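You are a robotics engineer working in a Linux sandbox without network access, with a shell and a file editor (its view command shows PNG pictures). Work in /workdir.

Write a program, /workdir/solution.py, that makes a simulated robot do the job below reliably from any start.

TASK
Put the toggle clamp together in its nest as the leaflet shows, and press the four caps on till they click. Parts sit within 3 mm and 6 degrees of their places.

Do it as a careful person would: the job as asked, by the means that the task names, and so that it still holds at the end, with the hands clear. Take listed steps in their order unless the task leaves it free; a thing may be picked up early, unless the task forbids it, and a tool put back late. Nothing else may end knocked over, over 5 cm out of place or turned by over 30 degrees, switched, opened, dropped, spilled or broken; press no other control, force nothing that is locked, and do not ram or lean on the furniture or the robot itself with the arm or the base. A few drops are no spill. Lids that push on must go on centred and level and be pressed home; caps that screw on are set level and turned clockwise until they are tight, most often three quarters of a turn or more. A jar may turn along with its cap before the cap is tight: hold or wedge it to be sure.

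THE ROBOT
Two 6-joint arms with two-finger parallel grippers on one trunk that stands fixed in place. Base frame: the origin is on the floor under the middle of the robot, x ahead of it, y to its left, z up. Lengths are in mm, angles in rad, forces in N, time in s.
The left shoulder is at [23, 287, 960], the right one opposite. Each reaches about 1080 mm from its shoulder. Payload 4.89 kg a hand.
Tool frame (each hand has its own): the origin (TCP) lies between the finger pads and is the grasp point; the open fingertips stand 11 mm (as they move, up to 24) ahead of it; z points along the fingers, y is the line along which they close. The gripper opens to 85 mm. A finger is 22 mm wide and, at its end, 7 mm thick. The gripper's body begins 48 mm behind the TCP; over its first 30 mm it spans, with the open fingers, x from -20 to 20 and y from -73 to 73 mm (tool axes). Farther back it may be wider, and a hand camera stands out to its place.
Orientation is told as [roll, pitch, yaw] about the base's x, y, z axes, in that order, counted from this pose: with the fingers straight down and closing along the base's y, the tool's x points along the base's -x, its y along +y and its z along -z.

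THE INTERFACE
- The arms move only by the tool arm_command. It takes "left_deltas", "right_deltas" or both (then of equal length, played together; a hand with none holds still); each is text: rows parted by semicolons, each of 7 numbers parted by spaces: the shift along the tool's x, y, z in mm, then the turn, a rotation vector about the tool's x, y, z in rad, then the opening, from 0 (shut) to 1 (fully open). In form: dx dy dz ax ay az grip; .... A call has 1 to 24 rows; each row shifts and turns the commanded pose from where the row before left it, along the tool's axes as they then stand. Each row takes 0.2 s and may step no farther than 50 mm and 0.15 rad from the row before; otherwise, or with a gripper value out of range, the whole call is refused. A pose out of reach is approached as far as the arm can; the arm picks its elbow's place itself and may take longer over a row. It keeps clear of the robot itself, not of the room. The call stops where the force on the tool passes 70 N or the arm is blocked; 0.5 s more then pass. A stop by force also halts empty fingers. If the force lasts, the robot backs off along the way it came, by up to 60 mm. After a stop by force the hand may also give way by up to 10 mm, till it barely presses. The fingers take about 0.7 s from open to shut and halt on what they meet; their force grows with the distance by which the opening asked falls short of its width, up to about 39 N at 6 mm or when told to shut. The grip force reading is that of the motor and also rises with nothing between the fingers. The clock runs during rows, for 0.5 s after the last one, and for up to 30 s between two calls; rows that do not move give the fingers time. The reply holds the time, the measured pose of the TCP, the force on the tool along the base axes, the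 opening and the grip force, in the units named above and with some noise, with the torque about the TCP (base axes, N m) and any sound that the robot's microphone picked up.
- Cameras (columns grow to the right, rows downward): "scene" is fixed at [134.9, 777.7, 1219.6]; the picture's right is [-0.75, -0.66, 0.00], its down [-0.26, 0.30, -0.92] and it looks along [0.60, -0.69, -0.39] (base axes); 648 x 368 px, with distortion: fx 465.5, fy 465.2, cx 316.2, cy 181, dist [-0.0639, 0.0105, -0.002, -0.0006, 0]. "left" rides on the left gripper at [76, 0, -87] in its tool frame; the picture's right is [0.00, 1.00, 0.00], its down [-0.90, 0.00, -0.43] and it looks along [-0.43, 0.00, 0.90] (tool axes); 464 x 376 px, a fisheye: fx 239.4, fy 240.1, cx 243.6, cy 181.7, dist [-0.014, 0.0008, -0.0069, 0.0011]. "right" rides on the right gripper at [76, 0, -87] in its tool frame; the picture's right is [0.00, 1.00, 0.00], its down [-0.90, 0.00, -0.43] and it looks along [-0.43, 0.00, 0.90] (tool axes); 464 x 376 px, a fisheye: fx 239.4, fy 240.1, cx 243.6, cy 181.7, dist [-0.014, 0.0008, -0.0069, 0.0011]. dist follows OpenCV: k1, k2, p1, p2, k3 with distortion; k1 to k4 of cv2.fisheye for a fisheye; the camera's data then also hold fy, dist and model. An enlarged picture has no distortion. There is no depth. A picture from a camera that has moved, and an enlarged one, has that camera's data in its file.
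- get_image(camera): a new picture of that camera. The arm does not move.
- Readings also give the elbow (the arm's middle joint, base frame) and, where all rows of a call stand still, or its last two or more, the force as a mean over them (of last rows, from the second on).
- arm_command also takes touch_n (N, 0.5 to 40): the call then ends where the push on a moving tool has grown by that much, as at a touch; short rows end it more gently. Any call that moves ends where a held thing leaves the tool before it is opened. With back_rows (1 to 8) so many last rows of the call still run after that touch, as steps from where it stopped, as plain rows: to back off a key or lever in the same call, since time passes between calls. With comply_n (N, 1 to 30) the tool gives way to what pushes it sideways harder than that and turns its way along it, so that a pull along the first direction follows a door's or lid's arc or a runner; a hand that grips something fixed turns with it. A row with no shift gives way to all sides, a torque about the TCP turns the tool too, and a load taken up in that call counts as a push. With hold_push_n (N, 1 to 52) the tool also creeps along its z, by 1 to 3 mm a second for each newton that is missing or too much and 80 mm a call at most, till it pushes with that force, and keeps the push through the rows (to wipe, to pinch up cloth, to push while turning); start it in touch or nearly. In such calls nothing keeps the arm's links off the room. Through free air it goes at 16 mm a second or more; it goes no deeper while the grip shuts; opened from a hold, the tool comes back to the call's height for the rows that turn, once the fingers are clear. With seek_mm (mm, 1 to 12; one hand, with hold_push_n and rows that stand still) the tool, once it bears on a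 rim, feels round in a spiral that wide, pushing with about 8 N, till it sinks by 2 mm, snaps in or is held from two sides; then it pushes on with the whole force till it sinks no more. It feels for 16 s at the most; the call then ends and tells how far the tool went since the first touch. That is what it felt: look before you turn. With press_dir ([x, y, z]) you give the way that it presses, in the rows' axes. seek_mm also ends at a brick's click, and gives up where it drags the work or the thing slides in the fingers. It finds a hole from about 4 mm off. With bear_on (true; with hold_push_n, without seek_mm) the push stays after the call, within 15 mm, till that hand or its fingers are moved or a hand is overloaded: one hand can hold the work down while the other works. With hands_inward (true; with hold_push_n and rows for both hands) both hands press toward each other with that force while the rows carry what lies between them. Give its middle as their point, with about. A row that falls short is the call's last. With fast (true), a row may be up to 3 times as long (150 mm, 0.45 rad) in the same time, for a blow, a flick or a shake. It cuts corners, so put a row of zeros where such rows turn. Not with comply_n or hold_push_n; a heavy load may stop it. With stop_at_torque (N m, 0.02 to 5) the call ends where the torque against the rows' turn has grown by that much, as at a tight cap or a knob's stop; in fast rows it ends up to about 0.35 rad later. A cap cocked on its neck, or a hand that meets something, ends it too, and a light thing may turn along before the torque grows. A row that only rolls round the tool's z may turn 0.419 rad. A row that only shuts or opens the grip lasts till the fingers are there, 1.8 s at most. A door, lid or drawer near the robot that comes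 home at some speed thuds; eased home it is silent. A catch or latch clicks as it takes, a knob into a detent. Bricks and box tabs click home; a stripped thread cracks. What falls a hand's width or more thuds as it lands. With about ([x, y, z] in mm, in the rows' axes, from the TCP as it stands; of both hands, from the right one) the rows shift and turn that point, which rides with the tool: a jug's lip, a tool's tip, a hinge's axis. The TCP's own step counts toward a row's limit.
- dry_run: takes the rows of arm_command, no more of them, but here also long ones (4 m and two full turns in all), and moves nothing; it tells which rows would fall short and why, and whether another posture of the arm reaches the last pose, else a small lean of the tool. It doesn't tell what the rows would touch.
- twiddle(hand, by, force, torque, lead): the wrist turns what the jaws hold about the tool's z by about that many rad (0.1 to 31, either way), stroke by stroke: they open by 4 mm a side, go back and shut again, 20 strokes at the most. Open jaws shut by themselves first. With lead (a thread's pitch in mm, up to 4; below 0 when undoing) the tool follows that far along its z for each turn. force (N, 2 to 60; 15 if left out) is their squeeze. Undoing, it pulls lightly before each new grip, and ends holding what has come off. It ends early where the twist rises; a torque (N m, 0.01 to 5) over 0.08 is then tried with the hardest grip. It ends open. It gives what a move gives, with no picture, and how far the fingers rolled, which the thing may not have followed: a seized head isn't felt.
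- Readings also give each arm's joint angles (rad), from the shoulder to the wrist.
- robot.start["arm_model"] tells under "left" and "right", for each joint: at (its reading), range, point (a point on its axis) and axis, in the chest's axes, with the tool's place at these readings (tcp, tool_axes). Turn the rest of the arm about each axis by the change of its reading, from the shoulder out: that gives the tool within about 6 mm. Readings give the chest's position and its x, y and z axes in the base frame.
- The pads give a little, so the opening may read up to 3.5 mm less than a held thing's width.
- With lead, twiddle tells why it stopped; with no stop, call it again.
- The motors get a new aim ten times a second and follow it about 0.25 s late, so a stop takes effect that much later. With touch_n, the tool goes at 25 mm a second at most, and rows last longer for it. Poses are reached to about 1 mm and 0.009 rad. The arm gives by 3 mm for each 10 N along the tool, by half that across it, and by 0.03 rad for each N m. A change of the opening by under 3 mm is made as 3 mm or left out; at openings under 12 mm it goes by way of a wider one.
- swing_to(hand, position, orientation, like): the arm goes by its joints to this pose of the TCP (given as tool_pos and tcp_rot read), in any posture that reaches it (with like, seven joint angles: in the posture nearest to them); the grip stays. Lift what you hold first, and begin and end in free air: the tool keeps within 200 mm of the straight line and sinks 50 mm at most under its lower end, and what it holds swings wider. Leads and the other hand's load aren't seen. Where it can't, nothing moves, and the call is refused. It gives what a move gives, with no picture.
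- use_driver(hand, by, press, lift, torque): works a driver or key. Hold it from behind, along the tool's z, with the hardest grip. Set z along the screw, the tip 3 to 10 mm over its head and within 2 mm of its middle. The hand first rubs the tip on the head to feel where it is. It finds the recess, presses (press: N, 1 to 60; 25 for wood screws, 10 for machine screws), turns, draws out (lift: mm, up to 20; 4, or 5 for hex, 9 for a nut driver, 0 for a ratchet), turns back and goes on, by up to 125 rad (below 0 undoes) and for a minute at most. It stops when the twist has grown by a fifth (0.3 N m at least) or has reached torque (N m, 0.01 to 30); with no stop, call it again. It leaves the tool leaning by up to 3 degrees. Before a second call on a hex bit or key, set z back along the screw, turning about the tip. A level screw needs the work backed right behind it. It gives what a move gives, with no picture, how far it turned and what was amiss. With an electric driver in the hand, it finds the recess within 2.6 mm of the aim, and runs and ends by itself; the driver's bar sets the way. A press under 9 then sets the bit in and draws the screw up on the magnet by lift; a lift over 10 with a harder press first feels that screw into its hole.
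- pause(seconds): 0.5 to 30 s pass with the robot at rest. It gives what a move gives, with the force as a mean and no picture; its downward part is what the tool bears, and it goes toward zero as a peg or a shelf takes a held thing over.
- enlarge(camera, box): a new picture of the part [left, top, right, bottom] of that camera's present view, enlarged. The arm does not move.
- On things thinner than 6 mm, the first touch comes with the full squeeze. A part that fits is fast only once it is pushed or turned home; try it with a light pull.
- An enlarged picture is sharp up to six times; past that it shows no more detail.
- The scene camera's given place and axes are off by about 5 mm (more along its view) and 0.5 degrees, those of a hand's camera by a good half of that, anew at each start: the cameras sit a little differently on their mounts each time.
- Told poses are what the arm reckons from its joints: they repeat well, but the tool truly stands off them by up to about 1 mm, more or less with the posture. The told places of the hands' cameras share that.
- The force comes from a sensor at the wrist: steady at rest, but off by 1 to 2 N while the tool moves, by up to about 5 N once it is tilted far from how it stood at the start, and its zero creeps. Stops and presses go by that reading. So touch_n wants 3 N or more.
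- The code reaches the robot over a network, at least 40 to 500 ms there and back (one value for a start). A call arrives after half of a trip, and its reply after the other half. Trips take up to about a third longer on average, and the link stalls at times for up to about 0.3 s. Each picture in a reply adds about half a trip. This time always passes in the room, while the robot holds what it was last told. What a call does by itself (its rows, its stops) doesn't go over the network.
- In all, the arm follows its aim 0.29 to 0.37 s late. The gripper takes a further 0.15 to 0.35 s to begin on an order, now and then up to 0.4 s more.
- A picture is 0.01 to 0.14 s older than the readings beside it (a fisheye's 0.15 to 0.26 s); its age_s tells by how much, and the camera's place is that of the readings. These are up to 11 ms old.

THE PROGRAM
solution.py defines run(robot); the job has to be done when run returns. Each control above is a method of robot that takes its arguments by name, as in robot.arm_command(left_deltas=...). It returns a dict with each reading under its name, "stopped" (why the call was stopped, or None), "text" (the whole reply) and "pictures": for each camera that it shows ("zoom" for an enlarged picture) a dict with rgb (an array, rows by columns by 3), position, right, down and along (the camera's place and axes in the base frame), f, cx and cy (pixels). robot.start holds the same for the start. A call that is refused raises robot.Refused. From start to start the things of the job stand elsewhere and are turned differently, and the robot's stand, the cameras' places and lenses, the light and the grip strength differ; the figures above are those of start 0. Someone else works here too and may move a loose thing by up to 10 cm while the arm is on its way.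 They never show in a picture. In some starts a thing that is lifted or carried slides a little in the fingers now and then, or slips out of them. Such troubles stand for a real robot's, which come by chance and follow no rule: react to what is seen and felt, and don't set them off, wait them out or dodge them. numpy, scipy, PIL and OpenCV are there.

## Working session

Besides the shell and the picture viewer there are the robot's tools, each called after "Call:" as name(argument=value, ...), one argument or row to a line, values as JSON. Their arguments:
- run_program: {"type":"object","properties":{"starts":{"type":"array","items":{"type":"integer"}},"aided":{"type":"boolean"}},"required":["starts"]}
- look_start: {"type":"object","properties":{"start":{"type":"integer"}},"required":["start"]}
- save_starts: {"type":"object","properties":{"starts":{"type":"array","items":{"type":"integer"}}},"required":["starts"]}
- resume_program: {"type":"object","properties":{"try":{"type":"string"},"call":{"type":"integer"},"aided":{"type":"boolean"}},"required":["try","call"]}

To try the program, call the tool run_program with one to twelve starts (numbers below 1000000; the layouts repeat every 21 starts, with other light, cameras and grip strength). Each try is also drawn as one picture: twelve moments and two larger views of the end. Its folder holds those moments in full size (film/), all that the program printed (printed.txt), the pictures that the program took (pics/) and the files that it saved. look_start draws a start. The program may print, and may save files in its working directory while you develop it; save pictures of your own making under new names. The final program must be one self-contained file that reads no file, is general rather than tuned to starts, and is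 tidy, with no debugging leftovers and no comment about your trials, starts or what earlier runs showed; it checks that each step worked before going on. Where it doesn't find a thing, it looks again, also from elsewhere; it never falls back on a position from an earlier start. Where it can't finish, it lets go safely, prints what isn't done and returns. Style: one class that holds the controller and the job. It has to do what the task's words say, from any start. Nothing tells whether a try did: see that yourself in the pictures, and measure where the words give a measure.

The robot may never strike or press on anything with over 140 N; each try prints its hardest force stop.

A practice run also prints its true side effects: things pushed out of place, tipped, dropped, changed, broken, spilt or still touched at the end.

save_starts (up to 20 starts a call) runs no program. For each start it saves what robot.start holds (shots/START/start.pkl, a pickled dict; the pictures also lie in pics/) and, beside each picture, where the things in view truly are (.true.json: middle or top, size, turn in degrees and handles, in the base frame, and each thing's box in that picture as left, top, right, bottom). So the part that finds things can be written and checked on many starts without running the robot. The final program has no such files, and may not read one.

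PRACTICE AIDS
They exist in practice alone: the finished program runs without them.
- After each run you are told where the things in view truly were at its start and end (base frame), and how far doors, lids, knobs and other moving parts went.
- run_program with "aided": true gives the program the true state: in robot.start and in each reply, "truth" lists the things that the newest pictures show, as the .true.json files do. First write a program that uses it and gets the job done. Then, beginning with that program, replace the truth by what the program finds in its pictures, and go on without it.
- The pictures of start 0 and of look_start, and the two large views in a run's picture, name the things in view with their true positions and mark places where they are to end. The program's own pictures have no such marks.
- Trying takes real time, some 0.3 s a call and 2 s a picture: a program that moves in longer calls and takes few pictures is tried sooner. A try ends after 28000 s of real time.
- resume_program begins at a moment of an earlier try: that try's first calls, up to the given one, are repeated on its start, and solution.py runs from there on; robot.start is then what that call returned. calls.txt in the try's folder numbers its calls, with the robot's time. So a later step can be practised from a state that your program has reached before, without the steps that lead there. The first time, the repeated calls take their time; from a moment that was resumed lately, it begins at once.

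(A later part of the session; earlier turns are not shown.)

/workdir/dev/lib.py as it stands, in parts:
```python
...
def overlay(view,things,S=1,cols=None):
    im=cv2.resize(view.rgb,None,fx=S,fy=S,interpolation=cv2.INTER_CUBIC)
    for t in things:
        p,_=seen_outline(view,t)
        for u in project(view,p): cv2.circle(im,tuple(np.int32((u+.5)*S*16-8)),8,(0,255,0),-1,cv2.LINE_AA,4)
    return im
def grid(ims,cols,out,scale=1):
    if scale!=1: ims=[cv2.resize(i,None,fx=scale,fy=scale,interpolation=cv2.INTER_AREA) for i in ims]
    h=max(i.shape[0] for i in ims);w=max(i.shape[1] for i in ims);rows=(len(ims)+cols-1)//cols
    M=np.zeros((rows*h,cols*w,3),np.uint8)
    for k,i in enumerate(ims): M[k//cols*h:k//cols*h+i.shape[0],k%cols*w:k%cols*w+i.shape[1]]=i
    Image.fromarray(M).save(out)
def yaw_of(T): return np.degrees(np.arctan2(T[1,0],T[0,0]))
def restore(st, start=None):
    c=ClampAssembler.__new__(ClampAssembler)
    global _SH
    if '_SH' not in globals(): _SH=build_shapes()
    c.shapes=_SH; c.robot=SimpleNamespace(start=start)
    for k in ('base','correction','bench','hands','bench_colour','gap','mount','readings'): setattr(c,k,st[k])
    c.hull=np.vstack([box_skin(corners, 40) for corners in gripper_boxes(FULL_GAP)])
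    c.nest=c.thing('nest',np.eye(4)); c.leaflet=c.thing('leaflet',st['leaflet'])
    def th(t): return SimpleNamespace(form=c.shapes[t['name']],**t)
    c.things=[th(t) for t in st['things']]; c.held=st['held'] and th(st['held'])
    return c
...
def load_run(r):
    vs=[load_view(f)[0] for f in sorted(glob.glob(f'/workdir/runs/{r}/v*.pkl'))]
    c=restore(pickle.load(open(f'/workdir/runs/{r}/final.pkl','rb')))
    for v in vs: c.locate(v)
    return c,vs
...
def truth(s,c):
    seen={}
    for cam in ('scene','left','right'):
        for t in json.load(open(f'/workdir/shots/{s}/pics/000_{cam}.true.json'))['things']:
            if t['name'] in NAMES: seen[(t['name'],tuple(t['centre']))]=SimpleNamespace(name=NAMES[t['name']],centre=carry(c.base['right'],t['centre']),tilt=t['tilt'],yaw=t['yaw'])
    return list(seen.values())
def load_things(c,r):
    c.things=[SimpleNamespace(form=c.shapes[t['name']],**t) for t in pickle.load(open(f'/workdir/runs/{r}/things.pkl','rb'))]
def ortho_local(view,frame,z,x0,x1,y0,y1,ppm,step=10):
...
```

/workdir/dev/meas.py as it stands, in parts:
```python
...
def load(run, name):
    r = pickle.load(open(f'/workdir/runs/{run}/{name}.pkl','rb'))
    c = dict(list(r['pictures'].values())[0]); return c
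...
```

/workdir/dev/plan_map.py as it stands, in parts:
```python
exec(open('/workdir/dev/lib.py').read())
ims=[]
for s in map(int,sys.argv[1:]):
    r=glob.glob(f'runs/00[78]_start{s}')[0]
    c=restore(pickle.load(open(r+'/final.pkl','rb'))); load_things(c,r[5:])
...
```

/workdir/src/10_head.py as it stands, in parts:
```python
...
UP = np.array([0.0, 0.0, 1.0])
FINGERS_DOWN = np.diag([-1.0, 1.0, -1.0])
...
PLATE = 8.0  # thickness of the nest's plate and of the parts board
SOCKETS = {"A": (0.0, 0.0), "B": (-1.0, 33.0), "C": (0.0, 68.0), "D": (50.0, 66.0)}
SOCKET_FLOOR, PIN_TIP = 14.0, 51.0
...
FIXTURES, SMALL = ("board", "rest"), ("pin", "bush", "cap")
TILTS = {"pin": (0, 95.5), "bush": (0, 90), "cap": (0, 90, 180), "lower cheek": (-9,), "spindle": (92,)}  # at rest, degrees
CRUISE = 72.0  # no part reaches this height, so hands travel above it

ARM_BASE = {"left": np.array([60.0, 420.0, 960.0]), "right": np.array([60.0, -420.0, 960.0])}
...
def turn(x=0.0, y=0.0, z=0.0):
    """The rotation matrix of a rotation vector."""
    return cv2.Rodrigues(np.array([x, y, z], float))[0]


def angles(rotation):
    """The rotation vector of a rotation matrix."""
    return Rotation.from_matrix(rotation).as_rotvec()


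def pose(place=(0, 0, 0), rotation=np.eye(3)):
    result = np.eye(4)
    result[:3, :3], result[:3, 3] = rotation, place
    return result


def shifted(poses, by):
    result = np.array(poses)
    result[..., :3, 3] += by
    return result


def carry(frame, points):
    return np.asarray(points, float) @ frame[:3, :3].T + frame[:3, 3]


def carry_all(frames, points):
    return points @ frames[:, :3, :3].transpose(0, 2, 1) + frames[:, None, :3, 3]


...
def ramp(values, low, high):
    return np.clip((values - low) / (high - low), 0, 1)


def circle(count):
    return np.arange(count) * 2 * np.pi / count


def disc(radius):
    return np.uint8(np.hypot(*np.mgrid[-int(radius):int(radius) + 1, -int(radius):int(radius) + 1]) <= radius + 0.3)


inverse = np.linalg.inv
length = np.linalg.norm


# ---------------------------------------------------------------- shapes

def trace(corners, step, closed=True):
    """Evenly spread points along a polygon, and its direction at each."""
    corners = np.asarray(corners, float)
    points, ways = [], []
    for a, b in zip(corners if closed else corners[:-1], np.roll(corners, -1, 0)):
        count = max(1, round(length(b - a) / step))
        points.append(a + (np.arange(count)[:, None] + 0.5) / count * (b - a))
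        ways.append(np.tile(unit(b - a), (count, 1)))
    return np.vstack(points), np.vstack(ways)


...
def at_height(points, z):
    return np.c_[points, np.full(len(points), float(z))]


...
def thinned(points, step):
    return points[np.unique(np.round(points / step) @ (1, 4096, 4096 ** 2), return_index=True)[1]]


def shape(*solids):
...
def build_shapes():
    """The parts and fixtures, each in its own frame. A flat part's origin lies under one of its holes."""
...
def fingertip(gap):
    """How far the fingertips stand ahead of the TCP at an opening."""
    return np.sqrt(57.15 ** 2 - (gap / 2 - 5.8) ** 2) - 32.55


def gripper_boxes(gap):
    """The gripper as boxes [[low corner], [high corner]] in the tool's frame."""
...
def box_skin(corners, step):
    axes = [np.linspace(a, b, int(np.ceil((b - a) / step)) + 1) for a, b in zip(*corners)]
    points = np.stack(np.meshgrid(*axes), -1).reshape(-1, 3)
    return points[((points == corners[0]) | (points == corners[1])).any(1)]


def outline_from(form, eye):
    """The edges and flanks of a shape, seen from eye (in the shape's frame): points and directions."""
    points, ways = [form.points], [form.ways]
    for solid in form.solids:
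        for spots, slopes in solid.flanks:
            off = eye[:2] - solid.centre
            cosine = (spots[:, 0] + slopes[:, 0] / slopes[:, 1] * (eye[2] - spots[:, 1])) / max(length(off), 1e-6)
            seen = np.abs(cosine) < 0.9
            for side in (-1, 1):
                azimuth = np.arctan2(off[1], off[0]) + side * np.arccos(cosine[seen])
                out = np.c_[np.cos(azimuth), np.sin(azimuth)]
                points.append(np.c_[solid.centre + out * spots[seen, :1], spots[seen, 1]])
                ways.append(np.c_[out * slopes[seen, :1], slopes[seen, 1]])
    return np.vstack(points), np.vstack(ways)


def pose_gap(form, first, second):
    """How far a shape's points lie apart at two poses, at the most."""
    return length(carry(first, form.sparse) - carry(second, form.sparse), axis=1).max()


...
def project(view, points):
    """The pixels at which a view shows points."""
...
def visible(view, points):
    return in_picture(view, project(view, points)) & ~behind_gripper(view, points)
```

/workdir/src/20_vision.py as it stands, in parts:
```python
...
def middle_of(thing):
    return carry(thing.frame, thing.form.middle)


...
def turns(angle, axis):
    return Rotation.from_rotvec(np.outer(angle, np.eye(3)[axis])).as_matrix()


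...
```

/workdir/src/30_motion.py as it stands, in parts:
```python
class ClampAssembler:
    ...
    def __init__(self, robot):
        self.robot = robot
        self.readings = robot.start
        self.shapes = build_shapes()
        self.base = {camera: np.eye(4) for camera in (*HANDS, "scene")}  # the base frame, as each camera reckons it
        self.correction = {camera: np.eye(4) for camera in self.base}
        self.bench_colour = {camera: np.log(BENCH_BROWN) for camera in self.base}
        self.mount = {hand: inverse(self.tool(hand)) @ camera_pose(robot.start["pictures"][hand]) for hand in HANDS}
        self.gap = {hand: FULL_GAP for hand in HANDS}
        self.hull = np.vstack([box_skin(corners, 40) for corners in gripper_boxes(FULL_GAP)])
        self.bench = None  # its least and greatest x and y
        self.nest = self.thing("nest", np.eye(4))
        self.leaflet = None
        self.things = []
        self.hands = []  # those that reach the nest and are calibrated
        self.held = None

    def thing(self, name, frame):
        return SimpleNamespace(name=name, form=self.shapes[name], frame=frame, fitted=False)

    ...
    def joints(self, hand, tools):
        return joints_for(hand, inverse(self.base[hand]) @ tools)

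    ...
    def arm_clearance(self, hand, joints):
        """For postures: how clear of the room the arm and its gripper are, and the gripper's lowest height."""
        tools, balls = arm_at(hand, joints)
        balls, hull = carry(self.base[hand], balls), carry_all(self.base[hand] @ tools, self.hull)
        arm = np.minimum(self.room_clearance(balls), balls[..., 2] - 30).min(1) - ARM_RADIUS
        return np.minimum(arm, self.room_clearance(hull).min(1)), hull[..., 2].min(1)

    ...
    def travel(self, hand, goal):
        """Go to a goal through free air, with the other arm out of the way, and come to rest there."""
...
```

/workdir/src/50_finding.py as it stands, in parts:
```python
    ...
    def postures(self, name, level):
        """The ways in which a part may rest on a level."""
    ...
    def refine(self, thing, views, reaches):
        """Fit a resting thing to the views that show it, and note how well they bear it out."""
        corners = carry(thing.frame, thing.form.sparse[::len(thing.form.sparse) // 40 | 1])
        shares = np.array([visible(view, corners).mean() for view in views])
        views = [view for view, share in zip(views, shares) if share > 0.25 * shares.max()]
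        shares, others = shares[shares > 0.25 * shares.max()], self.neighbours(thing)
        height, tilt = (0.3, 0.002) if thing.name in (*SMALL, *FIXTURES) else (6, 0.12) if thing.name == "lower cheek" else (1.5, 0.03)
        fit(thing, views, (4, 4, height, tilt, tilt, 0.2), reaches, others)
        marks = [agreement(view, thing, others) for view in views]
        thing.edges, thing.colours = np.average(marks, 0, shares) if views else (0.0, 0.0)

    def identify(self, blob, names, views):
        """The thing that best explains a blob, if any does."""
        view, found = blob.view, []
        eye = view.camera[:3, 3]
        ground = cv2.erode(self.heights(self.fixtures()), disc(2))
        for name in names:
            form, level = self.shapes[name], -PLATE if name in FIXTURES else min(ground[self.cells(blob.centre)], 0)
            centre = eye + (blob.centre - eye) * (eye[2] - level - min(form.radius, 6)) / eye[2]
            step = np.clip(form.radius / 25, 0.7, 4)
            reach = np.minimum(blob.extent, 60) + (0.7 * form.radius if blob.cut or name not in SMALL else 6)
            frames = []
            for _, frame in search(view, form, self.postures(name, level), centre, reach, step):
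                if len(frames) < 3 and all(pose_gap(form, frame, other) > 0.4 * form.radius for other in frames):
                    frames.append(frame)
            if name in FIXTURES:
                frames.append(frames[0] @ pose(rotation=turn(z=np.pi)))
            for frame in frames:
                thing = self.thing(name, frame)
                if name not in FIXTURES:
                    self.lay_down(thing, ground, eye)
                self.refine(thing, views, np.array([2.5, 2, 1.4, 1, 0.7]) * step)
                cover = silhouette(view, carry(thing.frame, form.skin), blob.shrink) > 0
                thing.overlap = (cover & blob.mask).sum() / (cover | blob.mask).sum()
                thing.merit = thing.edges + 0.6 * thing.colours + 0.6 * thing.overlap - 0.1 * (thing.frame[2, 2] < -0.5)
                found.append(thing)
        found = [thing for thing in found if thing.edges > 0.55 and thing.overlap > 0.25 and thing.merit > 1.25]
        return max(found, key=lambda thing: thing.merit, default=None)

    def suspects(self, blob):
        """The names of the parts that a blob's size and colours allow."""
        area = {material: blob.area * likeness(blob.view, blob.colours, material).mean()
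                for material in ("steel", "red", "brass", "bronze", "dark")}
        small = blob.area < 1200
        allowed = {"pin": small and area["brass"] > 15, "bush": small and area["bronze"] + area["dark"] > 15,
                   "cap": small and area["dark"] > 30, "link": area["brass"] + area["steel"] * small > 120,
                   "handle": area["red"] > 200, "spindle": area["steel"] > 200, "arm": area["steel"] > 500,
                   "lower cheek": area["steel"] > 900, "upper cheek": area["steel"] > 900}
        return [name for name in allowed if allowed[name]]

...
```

View /tmp/m.png

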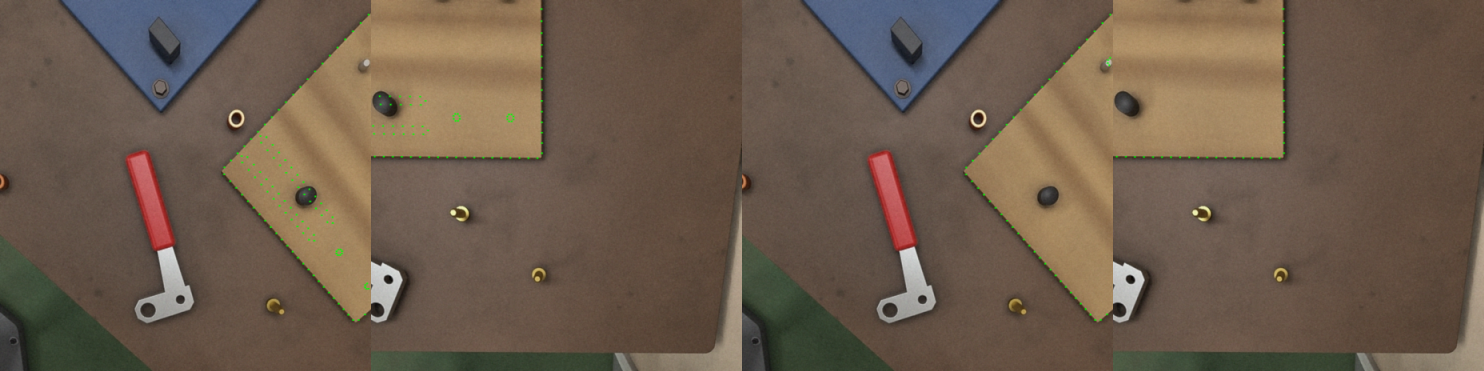

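```bash
cd /workdir; export OMP_NUM_THREADS=1 OPENBLAS_NUM_THREADS=1; python - <<'EOF'
p='src/50_finding.py'; s=open(p).read()
s=s.replace('''                if len(frames) < 3 and all(pose_gap(form, frame, other) > 0.4 * form.radius for other in frames):
                    frames.append(frame)
            if name in FIXTURES:
                frames.append(frames[0] @ pose(rotation=turn(z=np.pi)))
''','''                alike = [other for other in frames if abs(other[2, 2] - frame[2, 2]) < 0.5]
                if len(alike) < 3 - (name in SMALL) and all(pose_gap(form, frame, other) > 0.4 * form.radius for other in alike):
                    frames.append(frame)
            if name in FIXTURES:
                frames += [frame @ pose(rotation=turn(z=np.pi)) for frame in frames]
''')
s=s.replace("- 0.1 * (thing.frame[2, 2] < -0.5)","- 0.15 * (thing.frame[2, 2] < -0.5)")
open(p,'w').write(s)

p='src/10_head.py'; s=open(p).read()
s=s.replace('''CRUISE = 72.0''','''ROUND = (*SMALL, "spindle")
GRIPS = {  # where the pads go: a point, the closing line's turn from y, the width, and the faces' extents along and up
    "pin": [((0, 0, 19), 0, 8, (0, 0), (-12, 13))],
    "bush": [((0, 0, 6), 0, 14, (0, 0), (-6, 6))],
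    "cap": [((0, 0, 6), 0, 16, (0, 0), (-6, 5.5))],
    "spindle": [((0, 0, -39), 0, 8, (0, 0), (-20, 20))],
    "link": [((0, 17.5, 2), np.pi / 2, 19, (-17, 17), (-2, 2))],
    "lower cheek": [((9, -1.5, 2), 0, 35, (-18, 16), (-2, 2))],
    "upper cheek": [((32, -17, 12), 0, 4, (-30, 30), (-8, 7))],
    "arm": [((x, -1.7, 6), 0, 22.5, (-20, 20), (-6, 6)) for x in (30, 72, 95)],
    "handle": [((-66, 33, 6), 0, 22, (-20, 12), (-7, 7)), ((-0.2, 7, 6), np.pi / 2, 23.7, (-12, 13), (-6, 6))],
}
PLAY = 3.0  # between each open finger and the part
CRUISE = 72.0''')
s=s.replace('''def outline_from(form, eye):''','''def gripper_skin(gap):
    return np.vstack([box_skin(corners, step) for corners, step in zip(gripper_boxes(gap), 2 * [4, 5, 8, 9] + 6 * [14])])


def holds_for(name, form, grip):
    """The poses of the tool, in a part's frame, that take it by a grip, and what speaks against each."""
    centre, heading, width, along, up = grip
    leans = circle(48) if name in ROUND else np.radians(np.arange(-45, 46, 5))
    pad = np.array(list(product(np.arange(-9, 9.1, 2.25), (0.4, 1.2, 2.2, 3.3, 4.5, 6, 8.5, 11))))
    faces = np.mgrid[along[0]:along[1] + 0.1:1, 0:1, up[0]:up[1] + 0.1:0.5].reshape(3, -1).T
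    body = (thinned(form.skin, 2) - centre) @ turn(z=heading)
    body = body[np.abs(body[:, 1]) < width / 2 + 40]
    boxes = gripper_boxes(width + 2 * PLAY)[[0, 1, 2, 8]] + [(-1.5, 0, 0), (1.5, 0, 0.5)]
    boxes[0, 0, 1] -= PLAY - 0.9
    tools, costs = [], []
    for rotation in turns(leans, 1) @ FINGERS_DOWN:
        places = np.c_[pad[:, 0], 0 * pad[:, 0], fingertip(width) - pad[:, 1]]
        touched, skin = faces @ rotation + places[:, None], body @ rotation + places[:, None]
        bite = np.minimum(11 - np.abs(touched[..., 0]), fingertip(width) - touched[..., 2])
        skin[..., 1] = np.abs(skin[..., 1])
        free = ~np.any([((skin > low) & (skin < high)).all(2).any(1) for low, high in boxes], 0)
        for place, depth in zip(places[free & (bite.max(1) > 2)], bite[free & (bite.max(1) > 2)]):
            contact = faces[depth > 0.3]
            lever = length(centre + turn(z=heading) @ contact.mean(0) - form.sparse.mean(0))
            costs.append(2 / depth.max() + 5 / (length(np.ptp(contact, axis=0)) + 0.5) + lever / 100)
            tools.append(pose(centre, turn(z=heading)) @ pose(rotation=rotation) @ pose(-place))
    flips = [np.eye(4)] if name in ROUND else [np.eye(4), pose(rotation=turn(z=np.pi))]
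    return SimpleNamespace(tools=np.vstack([tools @ flip for flip in flips]), costs=np.tile(costs, len(flips)), width=width)


def twins(name, frame):
    """The poses at which a part looks as it does at frame."""
    if name in ROUND:
        spins = circle(24) if abs(frame[2, 2]) > 0.7 else circle(2) + np.arctan2(frame[2, 1], frame[2, 0])
        frames = np.array([frame @ pose(rotation=turn(z=spin)) for spin in spins])
        return np.vstack([frames, frames @ pose((0, 0, 12), turn(y=np.pi))]) if name == "bush" else frames
    return np.array([frame, frame @ pose((0, 35, 0), turn(z=np.pi))] if name == "link" else [frame])


def outline_from(form, eye):''')
open(p,'w').write(s)
EOF
cat > src/60_planning.py <<'EOF'

    # ------------------------------------------------------------ planning

    def obstacles(self, *ignored):
        """Maps of the heights of all things but the ignored ones, each with the things made wider by some more."""
        heights = self.heights([thing for thing in [self.nest, *self.things] if all(thing is not i for i in ignored)])
        return [cv2.dilate(heights, disc(radius)) for radius in (1, 3, 6)]

    def crowding(self, tools, skin, maps):
        """The cost of how near a skin comes to the obstacles at these poses."""
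        points = carry_all(np.float32(tools), np.float32(skin))
        cells = self.cells(points)
        tight, near, far = ((points[..., 2] - heights[cells]).min(1) for heights in maps)
        return np.where(tight < 0.4, np.inf, 0.4 * ramp(tight, 2, 0.4) + 1.2 * (near < 0.4) + 0.3 * (far < 0.4))

    def strain(self, hand, tools, width, maps, thorough):
        """The cost of bringing the gripper down to these poses: of its fingertips alone, or thoroughly."""
        costs = np.full(len(tools), np.inf)
        tilt = np.arccos(np.clip(-tools[:, 2, 2], -1, 1))
        good = np.flatnonzero((tilt < 1.2) & (np.abs(tools[:, 2, 1]) < 0.45))
        if len(good):
            (low, easy), (high, easy_above) = (self.joints(hand, at) for at in (tools[good], self.above(tools[good], width)))
            easy &= easy_above & (np.abs(low - high)[:, 5] < 1)
            good, low, high = good[easy], low[easy], high[easy]
        if len(good):
            skin = np.vstack([gripper_skin(gap) for gap in (width, width + 2 * PLAY)])
            if not thorough:
                skin = skin[(skin[:, 2] > fingertip(width) - 1.5) & (np.abs(skin[:, 1]) < width / 2 + PLAY + 7.1)]
            costs[good] = (self.crowding(tools[good], skin, maps) + 0.6 * tilt[good] + 0.4 * ramp(low[:, 2], 0.55, 0.28)
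                           + 0.08 * np.abs(low[:, 5]))
            if thorough:
                room = np.minimum(*(self.arm_clearance(hand, joints)[0] for joints in (low, high)))
                costs[good] += np.where(room < 4, np.inf, ramp(room, 25, 4))
        return costs

    def above(self, tools, width):
        """The poses straight above these at which the gripper may travel."""
        corners = np.vstack([box_skin(corners, 200) for corners in gripper_boxes(width)])
        lowest = (tools[..., 2, :3] @ corners.T).min(-1) + tools[..., 2, 3]
        return shifted(tools, np.maximum(CRUISE + 12 - lowest, 30)[..., None] * UP)

    def best_move(self, part, goals, goal_costs, maps):
        """The best way for one hand to take a part and set it down at one of the goals, if there is one."""
        moves, frames = [], (twins(part.name, part.frame), goals)
        for hand, holds in product(self.hands, self.holds[part.name]):
            tools = [end[:, None] @ holds.tools for end in frames]
            costs = [self.strain(hand, end.reshape(-1, 4, 4), holds.width, maps, False).reshape(end.shape[:2]) for end in tools]
            unsure, extra = [np.ones(cost.shape, bool) for cost in costs], (0, np.reshape(goal_costs, (-1, 1)))
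            while True:
                totals = holds.costs + sum((cost + more).min(0) for cost, more in zip(costs, extra))
                best = np.argsort(totals)[:60]
                best = best[totals[best] < min([move.cost for move in moves], default=np.inf)]
                ends = [(cost + more)[:, best].argmin(0) for cost, more in zip(costs, extra)]
                if not len(best):
                    break
                if not any(unsure[k][ends[k][0], best[0]] for k in (0, 1)):
                    moves.append(SimpleNamespace(
                        part=part, hand=hand, cost=totals[best[0]], width=holds.width, hold=holds.tools[best[0]],
                        source=frames[0][ends[0][0]], goal=goals[ends[1][0]]))
                    break
                for k in (0, 1):
                    new = tuple(index[unsure[k][ends[k], best]] for index in (ends[k], best))
                    costs[k][new], unsure[k][new] = self.strain(hand, tools[k][new], holds.width, maps, True), False
        return moves[-1] if moves else None

    def free_places(self, part, seat):
        """Poses at which a part can rest on the open bench in front of the nest, and their costs."""
        room = cv2.distanceTransform(np.uint8(self.obstacles(part)[0] <= -PLATE), cv2.DIST_L2, 3)
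        spots = at_height(np.mgrid[-300:301:15, self.bench[0, 1] + 45:-50:12].reshape(2, -1).T, 0)
        afar = sum(ramp(length(carry(inverse(self.base[hand]), spots)[:, :2] - ARM_BASE[hand][:2], axis=1), 780, 1000)
                   for hand in self.hands)
        frames, costs = [], []
        for posture in self.postures(part.name, -PLATE)[::1 if part.name in SMALL else 2]:
            points = carry(posture, thinned(part.form.sparse, 6))
            points = points - points.mean(0) * (1, 1, 0) + spots[:, None]
            clear = np.minimum(room[self.cells(points)], points[..., 1] - self.bench[0, 1] - 15).min(1)
            spot = np.argmin(afar + 2 * ramp(clear, 45, 15) + 100 * (clear < 15))
            frame = shifted(posture, points[spot, 0] - carry(posture, thinned(part.form.sparse, 6)[0]))
            askew = Rotation.from_matrix(twins(part.name, frame)[:, :3, :3] @ seat[:3, :3].T).magnitude().min()
            if clear[spot] >= 15:
                upright = part.name in SMALL and abs(frame[2, 2]) > 0.7
                frames += list(twins(part.name, frame)) if upright else [frame]
                costs += [afar[spot] + (3 if part.name in SMALL else 0.5) * askew] * (len(frames) - len(costs))
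        return np.array(frames), costs

    def set_aside(self, part, seat, maps):
        """The best way to put a part down where both hands can take it, turned as nearly as may be like its seat."""
        return self.best_move(part, *self.free_places(part, seat), maps)

    def plan(self, part, seat, final=True):
        """The next move that brings a part to its seat or nearer to it; unless final, only out of the way."""
        maps = self.obstacles(part)
        move = self.best_move(part, twins(part.name, seat), 0, maps) if final else None
        if move is not None:
            move.final = True
            if move.cost < 4.5 or part.set_aside:
                return move
        detour = self.set_aside(part, seat, maps)
        if detour is not None:
            detour.final = False
        if move is not None or detour is not None:
            return detour if move is None or detour is not None and detour.cost < move.cost - 1 else move
        for other in sorted(self.loose(), key=lambda other: length(middle_of(other) - middle_of(part)))[1:4]:
            if self.set_aside(part, seat, self.obstacles(part, other)) is not None:
                move = self.set_aside(other, self.seat_of(other.name), self.obstacles(other))
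                if move is not None:
                    move.final = False
                    return move
        return None

    def loose(self):
        return [thing for thing in self.things if thing.name not in FIXTURES and not thing.fitted]

    def seat_of(self, name):
        return next(seat for part_name, seat in STEPS if part_name == name)
EOF
python - <<'EOF'
p='/workdir/src/10_head.py'; s=open(p).read()
s=s.replace('''inverse = np.linalg.inv
length = np.linalg.norm
''','''inverse = np.linalg.inv
length = np.linalg.norm


def seat(socket, z, rotation=np.eye(3)):
    return pose((*SOCKETS[socket], z), rotation)


STEPS = [*(("pin", seat(socket, SOCKET_FLOOR)) for socket in "ABCD"),
         ("lower cheek", seat("A", 20)), ("link", seat("B", 20, turn(z=-1 / 35))),
         ("bush", seat("A", 24)), ("bush", seat("D", 24)),
         ("handle", seat("A", 24)), ("arm", seat("C", 24)),
         ("link", seat("B", 36, turn(z=-1 / 35))), ("upper cheek", seat("A", 36)),
         *(("cap", seat(socket, 40)) for socket in "ABCD"),
         ("spindle", pose((130.4, 66, 30), turn(x=-np.pi / 2)))]
''')
open(p,'w').write(s)
p='/workdir/src/30_motion.py'; s=open(p).read()
s=s.replace('''        self.base = {camera''','''        self.holds = {name: [holds_for(name, self.shapes[name], grip) for grip in GRIPS[name]] for name in GRIPS}
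        self.base = {camera''',1)
s=s.replace("frame=frame, fitted=False)","frame=frame, fitted=False, set_aside=False)")
open(p,'w').write(s)
p='/workdir/dev/lib.py'; s=open(p).read()
s=s.replace('''    c.shapes=_SH;''','''    c.holds=LazyHolds(); c.shapes=_SH;''')
s=s.replace('''def restore(''','''_HO={}
class LazyHolds:
    def __getitem__(s,n):
        if n not in _HO: _HO[n]=[holds_for(n,_SH[n],g) for g in GRIPS[n]]
        return _HO[n]
def restore(''')
s=s.replace("c.things=[SimpleNamespace(form=c.shapes[t['name']],**t) for t in pickle","c.things=[SimpleNamespace(form=c.shapes[t['name']],**{'set_aside':False,**t}) for t in pickle")
open(p,'w').write(s)
EOF
cat > dev/evalplan.py <<'EOF'
exec(open('/workdir/dev/lib.py').read())
def say(m):
    a,b=m.source@m.hold,m.goal@m.hold
    tl=lambda T:np.degrees(np.arccos(-T[2,2]))
    return '%s%s%s %.1f(%.0f/%.0f)'%(m.part.name.replace(' cheek','')[:5],'' if m.final else '*',m.hand[0].upper(),m.cost,tl(a),tl(b))
for s in map(int,sys.argv[1:]):
    r=glob.glob(f'runs/00[78]_start{s}')[0]
    c=restore(pickle.load(open(r+'/final.pkl','rb'))); load_things(c,r[5:]); t=time.time(); out=[]
    ch=sorted([t for t in c.things if 'cheek' in t.name],key=lambda t:-t.frame[0,3]+3*abs(t.frame[1,3]-45)+3*abs(t.frame[2,3]-16))
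    if ch[0].name==ch[1].name:
        for t_,n in zip(ch,('upper cheek','lower cheek')): t_.name=n; t_.form=c.shapes[n]
    def do(part,seat,final):
        for _ in range(4):
            m=c.plan(part,seat,final)
            if m is None: out.append('FAIL '+part.name+str(middle_of(part).round())); part.frame=seat; part.fitted=True; return
            out.append(say(m)); m.part.frame=m.goal; m.part.set_aside=True
            if m.final: part.fitted=True
            if m.part is part and (m.final or not final): return
        out.append('LOOP')
    for th in c.loose():
        p=carry(th.frame,th.form.sparse)
        if th.name!='pin' and ((p[:,0]>-150)&(p[:,0]<160)&(p[:,1]>-40)&(p[:,1]<100)).any(): do(th,c.seat_of(th.name),False)
    for name,seat in STEPS:
        do(min([t for t in c.loose() if t.name==name],key=lambda t:length(middle_of(t)-(25,35,0))),seat,True)
    print(s,'%.0fs'%(time.time()-t),' | '.join(out),flush=True)
EOF
python - <<'EOF'
exec(open('/workdir/dev/lib.py').read())
S=build_shapes()
for n in GRIPS:
    t=time.time(); H=[holds_for(n,S[n],g) for g in GRIPS[n]]; print(n,[(len(h.costs),h.costs.min().round(2)) for h in H],'%.1f'%(time.time()-t))
print(len(gripper_skin(10)))
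EOF
timeout 500 python dev/evalplan.py 0
```

```text
pin [(1567, np.float64(0.45))] 0.4
bush [(3152, np.float64(0.59))] 0.4
cap [(3152, np.float64(0.6))] 0.5
spindle [(1185, np.float64(0.38))] 0.9
link [(2736, np.float64(0.34))] 0.3
lower cheek [(1936, np.float64(0.59))] 0.8
upper cheek [(1192, np.float64(0.65))] 0.8
arm [(2736, np.float64(0.62)), (2736, np.float64(0.34)), (2736, np.float64(0.55))] 2.6
handle [(2736, np.float64(0.47)), (1452, np.float64(0.93))] 1.5
1538
0 27s pinL 0.5(0/0) | pinR 0.5(0/0) | pinR 0.7(8/8) | pinR 0.9(15/15) | lower*L 2.7(31/31) | lowerL 2.8(13/10) | linkR 1.4(1/0) | bushL 2.3(0/0) | bushR 2.3(0/0) | handl*R 1.0(10/10) | handlL 0.7(0/0) | armL 0.9(10/10) | linkR 1.3(0/0) | upperL 0.9(1/0) | FAIL cap[174. 106.  -0.] | capL 1.1(0/0) | capL 1.1(0/0) | capR 1.1(0/0) | spindR 0.7(2/0)
```

```bash
cd /workdir; export OMP_NUM_THREADS=1 OPENBLAS_NUM_THREADS=1; (python dev/evalsurvey.py 9 18 | cut -c1-150; python dev/evalplan.py 1 2 4 5 6 9 10) > /tmp/a.txt 2>&1 &  cd /workdir; OMP_NUM_THREADS=1 python dev/evalplan.py 12 14 15 16 17 19 18 > /tmp/b.txt 2>&1; wait; cat /tmp/a.txt /tmp/b.txt
```

```text
[-584. -220.  616.  480.] [1.0, 1.0, 0.51] start 9 46s count errors {} riddles 19 [(435, -250, 81), (349, -263, 83), (348, -320, 58), (390, -194, 67),
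   BAD cap [16.1 40.8  6.5] tilt 0 err 129.6 e0.88 c0.91 o0.81
[-583. -221.  617.  479.] [0.97, 0.98, 0.71] start 18 46s count errors {} riddles 14 [(683, -398, 33), (644, -334, 83), (2439, -167, 275), (1151, -409
   BAD lower cheek [-471.5   24.2   10. ] tilt 3 err 4.0 e0.65 c0.81 o0.63
   BAD cap [189.7  16.   -1.4] tilt 0 err 162.3 e0.83 c0.85 o0.85
1 22s bush*L 0.8(0/0) | pinR 0.5(0/0) | pinR 0.5(0/0) | pinL 0.5(0/0) | pinR 0.5(0/0) | lowerL 2.8(12/15) | linkR 1.6(0/0) | bushL 2.3(0/0) | bushR 2.3(0/0) | handlR 0.9(5/5) | armR 0.7(0/0) | linkR 1.7(1/0) | upperL 0.9(0/0) | capL 1.1(0/0) | capR 1.9(22/23) | capR 1.8(22/23) | capR 1.5(7/8) | spindL 0.9(5/8)
2 13s pinR 0.8(15/15) | pinR 0.7(8/8) | pinR 0.7(7/8) | pinR 0.9(15/15) | lowerL 2.8(14/10) | linkR 1.3(1/0) | bushR 2.3(0/0) | FAIL bush[239. -46.  -1.] | handlL 0.7(1/0) | armR 0.8(5/5) | linkR 1.6(1/0) | upperL 0.9(1/0) | capL 1.1(0/0) | capR 1.2(0/0) | capL 1.1(0/0) | capR 1.6(15/15) | spindL 0.8(5/8)
4 12s bush*L 1.2(0/0) | pinR 0.5(0/0) | pinL 0.6(0/0) | pinR 0.8(15/15) | pinR 1.1(30/30) | lowerL 2.2(9/10) | linkR 1.4(15/15) | bushL 2.3(0/0) | bushR 2.6(8/8) | handlR 1.4(1/0) | armR 1.1(10/10) | linkR 1.7(20/20) | upperL 0.9(1/0) | capR 2.2(22/23) | capL 1.3(0/0) | capL 1.5(7/8) | capR 1.6(15/15) | spindL 1.3(12/15)
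5 9s bush*R 1.2(0/0) | pinR 0.5(0/0) | pinR 0.5(0/0) | pinR 0.5(0/0) | pinR 0.7(8/8) | lowerR 2.7(14/10) | linkR 1.3(0/0) | bushR 2.3(0/0) | bushR 2.3(0/0) | handlR 1.2(25/25) | armR 0.6(1/0) | linkR 1.7(1/0) | upperR 0.9(1/0) | capR 1.4(0/0) | capR 1.1(0/0) | capR 1.1(0/0) | capR 1.1(0/0) | spindR 0.7(3/0)
6 12s pinR 0.5(0/0) | pinR 0.5(0/0) | pinR 0.5(0/0) | pinR 0.9(15/15) | lower*L 1.2(6/10) | lowerR 2.9(17/15) | linkR 1.6(0/0) | bushR 2.3(0/0) | bushR 3.2(22/23) | handlR 0.8(0/0) | armR 1.6(29/30) | linkR 1.9(5/5) | upperL 0.9(1/0) | capR 1.1(0/0) | capR 1.1(0/0) | capR 1.1(0/0) | capR 1.4(7/8) | spindR 0.7(2/0)
9 11s cap*R 3.2(7/8) | pinR 1.5(38/38) | pinL 0.6(0/0) | pinR 0.8(15/15) | pinR 0.7(7/8) | lower*L 2.7(47/46) | lowerL 2.2(13/10) | linkR 1.5(10/10) | bushR 2.4(0/0) | bushR 2.6(7/8) | handlL 1.0(7/5) | armR 1.1(10/10) | linkR 1.7(20/20) | upperL 0.9(1/0) | capR 1.9(30/30) | capL 1.3(0/0) | capR 1.6(15/15) | capR 2.1(37/38) | spindL 1.2(21/23)
10 14s bush*L 0.8(0/0) | bush*R 1.1(0/0) | pinR 0.5(0/0) | pinR 0.5(0/0) | pinR 0.5(0/0) | pinR 1.0(23/23) | lowerL 2.9(15/10) | linkR 1.2(0/0) | bushR 2.3(0/0) | bushR 2.3(0/0) | handlR 1.9(20/20) | armR 0.7(0/0) | linkR 1.2(1/0) | upperL 0.9(0/0) | capR 1.5(7/8) | capR 1.1(0/0) | capR 1.1(0/0) | capR 1.1(0/0) | spindR 0.8(5/8)
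12 23s bush*L 1.2(8/8) | cap*R 1.3(0/0) | pinR 0.5(0/0) | pinR 1.0(23/23) | pinR 0.7(8/8) | pinR 0.5(0/0) | lowerR 2.8(16/15) | linkR 1.5(0/0) | bushR 2.3(0/0) | bushR 2.3(0/0) | handlR 0.9(5/5) | armR 0.7(1/0) | linkR 1.7(1/0) | upperL 1.2(11/10) | capR 1.1(0/0) | capR 1.7(22/23) | capR 1.4(8/8) | capR 1.1(0/0) | spindR 1.6(36/38)
14 13s bush*R 1.0(0/0) | pinR 0.5(0/0) | pinR 0.5(0/0) | pinR 3.3(43/52) | pinR 0.7(8/8) | lowerL 3.3(12/10) | linkR 1.4(1/0) | bushR 2.3(0/0) | bushR 2.3(0/0) | handlR 0.6(0/0) | armL 1.7(35/35) | linkR 1.6(1/0) | upperL 0.9(1/0) | capR 1.2(0/0) | capR 1.1(0/0) | capR 2.3(30/30) | capR 1.6(15/15) | spindR 0.7(2/0)
15 18s bush*L 0.9(0/0) | bush*R 2.4(0/0) | pinL 1.0(15/15) | pinR 3.8(28/68) | pinL 0.5(0/0) | pinR 0.5(0/0) | FAIL lower cheek[-443.  181.   -3.] | linkR 1.1(5/5) | bushL 2.3(0/0) | bushR 2.3(0/0) | handlR 0.9(5/5) | armL 1.1(15/15) | linkR 1.3(0/0) | upperL 0.9(0/0) | capL 1.1(0/0) | capR 1.1(0/0) | capL 1.1(0/0) | capR 1.6(15/15) | spindR 0.8(5/8)
16 22s cap*R 1.0(0/0) | cap*R 1.0(0/0) | pinR 0.5(0/0) | pinR 0.5(0/0) | pinR 0.5(0/0) | pinR 0.7(8/8) | FAIL lower cheek[-393.  134.    9.] | linkR 1.2(0/0) | FAIL bush[437. -45.  -1.] | FAIL bush[448.  15.  -1.] | handlR 0.7(1/0) | armL 1.3(25/25) | linkR 1.6(1/0) | upperL 0.9(0/0) | capR 1.6(15/15) | capR 1.1(0/0) | capR 1.1(0/0) | capR 1.3(0/0) | spindR 0.7(2/0)
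17 12s lower*R 1.1(9/9) | bush*R 0.9(0/0) | bush*R 1.2(0/0) | pinR 0.7(0/0) | pinR 0.5(0/0) | pinR 0.5(0/0) | pinR 0.5(0/0) | lowerR 2.9(13/10) | linkR 1.2(0/0) | bushR 2.3(0/0) | bushR 2.3(0/0) | handlR 1.3(30/30) | armR 0.7(1/0) | linkR 1.6(1/0) | upperR 0.9(1/0) | capR 1.1(0/0) | capR 1.1(0/0) | capR 1.1(0/0) | capR 1.1(0/0) | spindR 0.8(3/0)
19 12s cap*L 0.9(0/0) | pinL 0.5(0/0) | pinL 0.5(0/0) | pinL 0.5(0/0) | pinR 0.5(0/0) | lowerL 2.8(13/10) | linkR 1.3(1/0) | bushR 2.3(0/0) | bushR 2.9(23/23) | handlL 0.9(10/10) | armR 0.6(0/0) | linkR 1.6(1/0) | upperL 0.9(1/0) | capR 1.6(15/15) | capL 1.1(0/0) | capR 1.4(7/8) | capR 1.8(22/23) | spindR 0.7(2/0)
18 11s pinL 0.5(0/0) | pinR 0.8(15/15) | pinR 0.7(7/8) | pinR 0.5(0/0) | lowerL 2.1(12/10) | linkR 1.5(0/0) | bushL 2.3(0/0) | bushR 2.3(0/0) | handlR 0.8(6/5) | armR 0.7(0/0) | linkR 2.2(25/25) | upperL 0.9(0/0) | capL 1.1(0/0) | capR 1.1(0/0) | capL 1.1(0/0) | capR 1.2(0/0) | spindL 0.9(6/8)
```

```bash
cd /workdir; export OMP_NUM_THREADS=1 OPENBLAS_NUM_THREADS=1; python - <<'EOF'
p='src/10_head.py'; s=open(p).read()
s=s.replace('''"lower cheek": [((9, -1.5, 2), 0, 35, (-18, 16), (-2, 2))],''','''"lower cheek": [((9, -1.5, 2), 0, 35, (-18, 16), (-2, 2)), ((47, 31, 2), 1.5, 41.5, (-11, 6), (-2, 2))],''')
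s=s.replace('''PLAY = 3.0''','''ROUGH_GRIP = GRIPS["lower cheek"][1]  # across a taper: good enough to shift the part, not to fit it
PLAY = 3.0''')
s=s.replace('''    return SimpleNamespace(tools=np.vstack([tools @ flip for flip in flips]), costs=np.tile(costs, len(flips)), width=width)''','''    return SimpleNamespace(tools=np.vstack([tools @ flip for flip in flips]), costs=np.tile(costs, len(flips)), width=width,
                           rough=grip is ROUGH_GRIP)''')
open(p,'w').write(s)
p='src/60_planning.py'; s=open(p).read()
s=s.replace("for radius in (1, 3, 6)]","for radius in (1, 2.2, 5)]").replace("1.2 * (near < 0.4)","0.8 * (near < 0.4)")
old=s[s.index("    def best_move"):s.index("            tools = [end[:, None]")]
s=s.replace(old,'''    def best_move(self, part, goals, goal_costs, maps, final):
        """The best way for one hand to take a part and set it down at one of the goals, if there is one.

        A small part may be let go a little above its goal where the fingers need the room.
        """
        falls = np.array([0, 3.5] if part.name in SMALL else [0])
        moves, frames = [], (twins(part.name, part.frame), np.vstack([shifted(goals, fall * UP) for fall in falls]))
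        goal_costs = np.add.outer(0.6 * falls, np.broadcast_to(goal_costs, len(goals)))
        for hand, holds in product(self.hands, self.holds[part.name]):
            if final and holds.rough:
                continue
''')
s=s.replace('''                    moves.append(SimpleNamespace(
                        part=part, hand=hand, cost=totals[best[0]], width=holds.width, hold=holds.tools[best[0]],
                        source=frames[0][ends[0][0]], goal=goals[ends[1][0]]))''','''                    fall, goal = divmod(ends[1][0], len(goals))
                    moves.append(SimpleNamespace(
                        part=part, hand=hand, cost=totals[best[0]], width=holds.width, hold=holds.tools[best[0]],
                        source=frames[0][ends[0][0]], goal=goals[goal], fall=falls[fall], final=final))''')
old=s[s.index("    def set_aside"):s.index("    def loose")]
s=s.replace(old,'''    def aside(self, part, *ignored):
        """The best way to put a part down where both hands can take it, turned as nearly as may be like its seat."""
        return self.best_move(part, *self.free_places(part), self.obstacles(part, *ignored), False)

    def plan(self, part, seat):
        """The next move that brings a part to its seat or nearer to it; without a seat, out of the way."""
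        direct = None if seat is None else self.best_move(part, twins(part.name, seat), 0, self.obstacles(part), True)
        if direct is not None and (direct.cost < 3 or part.set_aside):
            return direct
        moves = [move for move in (direct, self.aside(part)) if move is not None]
        if moves:
            return min(moves, key=lambda move: move.cost - 1.2 * move.final)
        for other in sorted(self.loose(), key=lambda other: length(middle_of(other) - middle_of(part)))[1:4]:
            if self.aside(part, other) is not None:
                return self.aside(other)
        return None

''')
s=s.replace("def free_places(self, part, seat):","def free_places(self, part):").replace('''        frames, costs = [], []
        for posture''','''        frames, costs, seat = [], [], next(seat for name, seat in STEPS if name == part.name)
        for posture''')
s=s[:s.index("\n    def seat_of")]
open(p,'w').write(s)
p='dev/evalplan.py'; s=open(p).read()
s=s.replace("m=c.plan(part,seat,final)","m=c.plan(part,seat if final else None)").replace("c.seat_of(th.name)","np.eye(4)")
s=s.replace("out.append(say(m));","(m.cost>2.2 or not m.final or m.fall) and out.append(say(m)+'f'*bool(m.fall));")
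open(p,'w').write(s)
EOF
python dev/evalplan.py 0 1 2 4 5 6 9 10 > /tmp/a.txt 2>&1 &  cd /workdir; OMP_NUM_THREADS=1 python dev/evalplan.py 12 14 15 16 17 19 18 > /tmp/b.txt 2>&1; wait; cat /tmp/a.txt /tmp/b.txt
```

```text
0 35s handl*R 1.0(10/10) | FAIL cap[174. 106.  -0.]
1 18s bush*L 0.8(0/0)
2 23s bushR 6.1(23/68)f
4 21s bush*L 1.1(0/0)
5 13s bush*R 1.2(0/0)
6 15s lower*L 1.2(6/10)
9 16s cap*L 2.1(8/8) | lower*L 1.8(17/21)
10 20s bush*L 0.8(0/0) | bush*R 1.1(0/0)
12 26s bush*L 1.2(8/8) | cap*R 1.3(0/0)
14 19s bush*R 0.9(0/0) | pinR 3.3(43/52) | capR 2.3(30/30)
15 30s bush*L 0.8(0/0) | bush*R 1.4(0/0) | pinR 3.8(28/68) | lower*L 1.2(7/11)
16 36s cap*R 0.9(0/0) | cap*R 1.0(0/0) | FAIL lower cheek[-393.  134.    9.] | FAIL bush[437. -45.  -1.] | bushR 5.6(60/30)f
17 12s lower*R 1.1(8/1) | bush*R 0.8(0/0) | bush*R 1.0(0/0)
19 16s cap*L 0.8(0/0)
18 14s 
```

```bash
cd /workdir; export OMP_NUM_THREADS=1 OPENBLAS_NUM_THREADS=1; cat > /tmp/t.py <<'EOF'
exec(open('/workdir/dev/lib.py').read())
ims=[]
for s,r in ((16,'008'),(14,'007'),(1,'007'),(4,'008')):
    c,vs=load_run(f'{r}_start{s}'); load_things(c,f'{r}_start{s}'); V=vs[-10:]
    t=min([t for t in c.things if 'cheek' in t.name],key=lambda t:t.frame[0,3]); m=middle_of(t)
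    print(s,t.frame[:3,3],np.degrees(angles(t.frame[:3,:3])),[ (x.centre,x.tilt) for x in truth(s,c) if x.name=='lower cheek'],m)
    v=max(V,key=lambda v:visible(v,carry(t.frame,t.form.sparse)).mean())
    p=project(v,m).astype(int)
    im=overlay(v,[t]+[x for x in c.things if x.name=='rest'],2); im=np.pad(im,((240,240),(240,240),(0,0)))
    ims.append(im[2*p[1]:2*p[1]+480,2*p[0]:2*p[0]+480])
grid(ims,4,'/tmp/m.png',.9)
EOF
python /tmp/t.py
```

```text
16 [-362.89  159.3     8.5 ] [  1.51  15.63 169.06] [(array([-392.98,  132.49,    9.62]), 10)] [-392.97  133.5     8.67]
14 [-387.41  155.05    0.2 ] [ -4.1   -8.23 135.17] [(array([-424.68,  151.26,   -2.88]), 11)] [-425.74  151.7    -9.26]
1 [-380.7   160.98   10.13] [  -2.33   -4.83 -129.44] [(array([-371.85,  124.24,    9.86]), 7)] [-373.27  122.15    7.53]
4 [-442.19   14.13   15.95] [ -2.3   -1.77 172.4 ] [(array([-469.98,  -11.54,   10.59]), 0)] [-470.79  -12.45    9.15]
```

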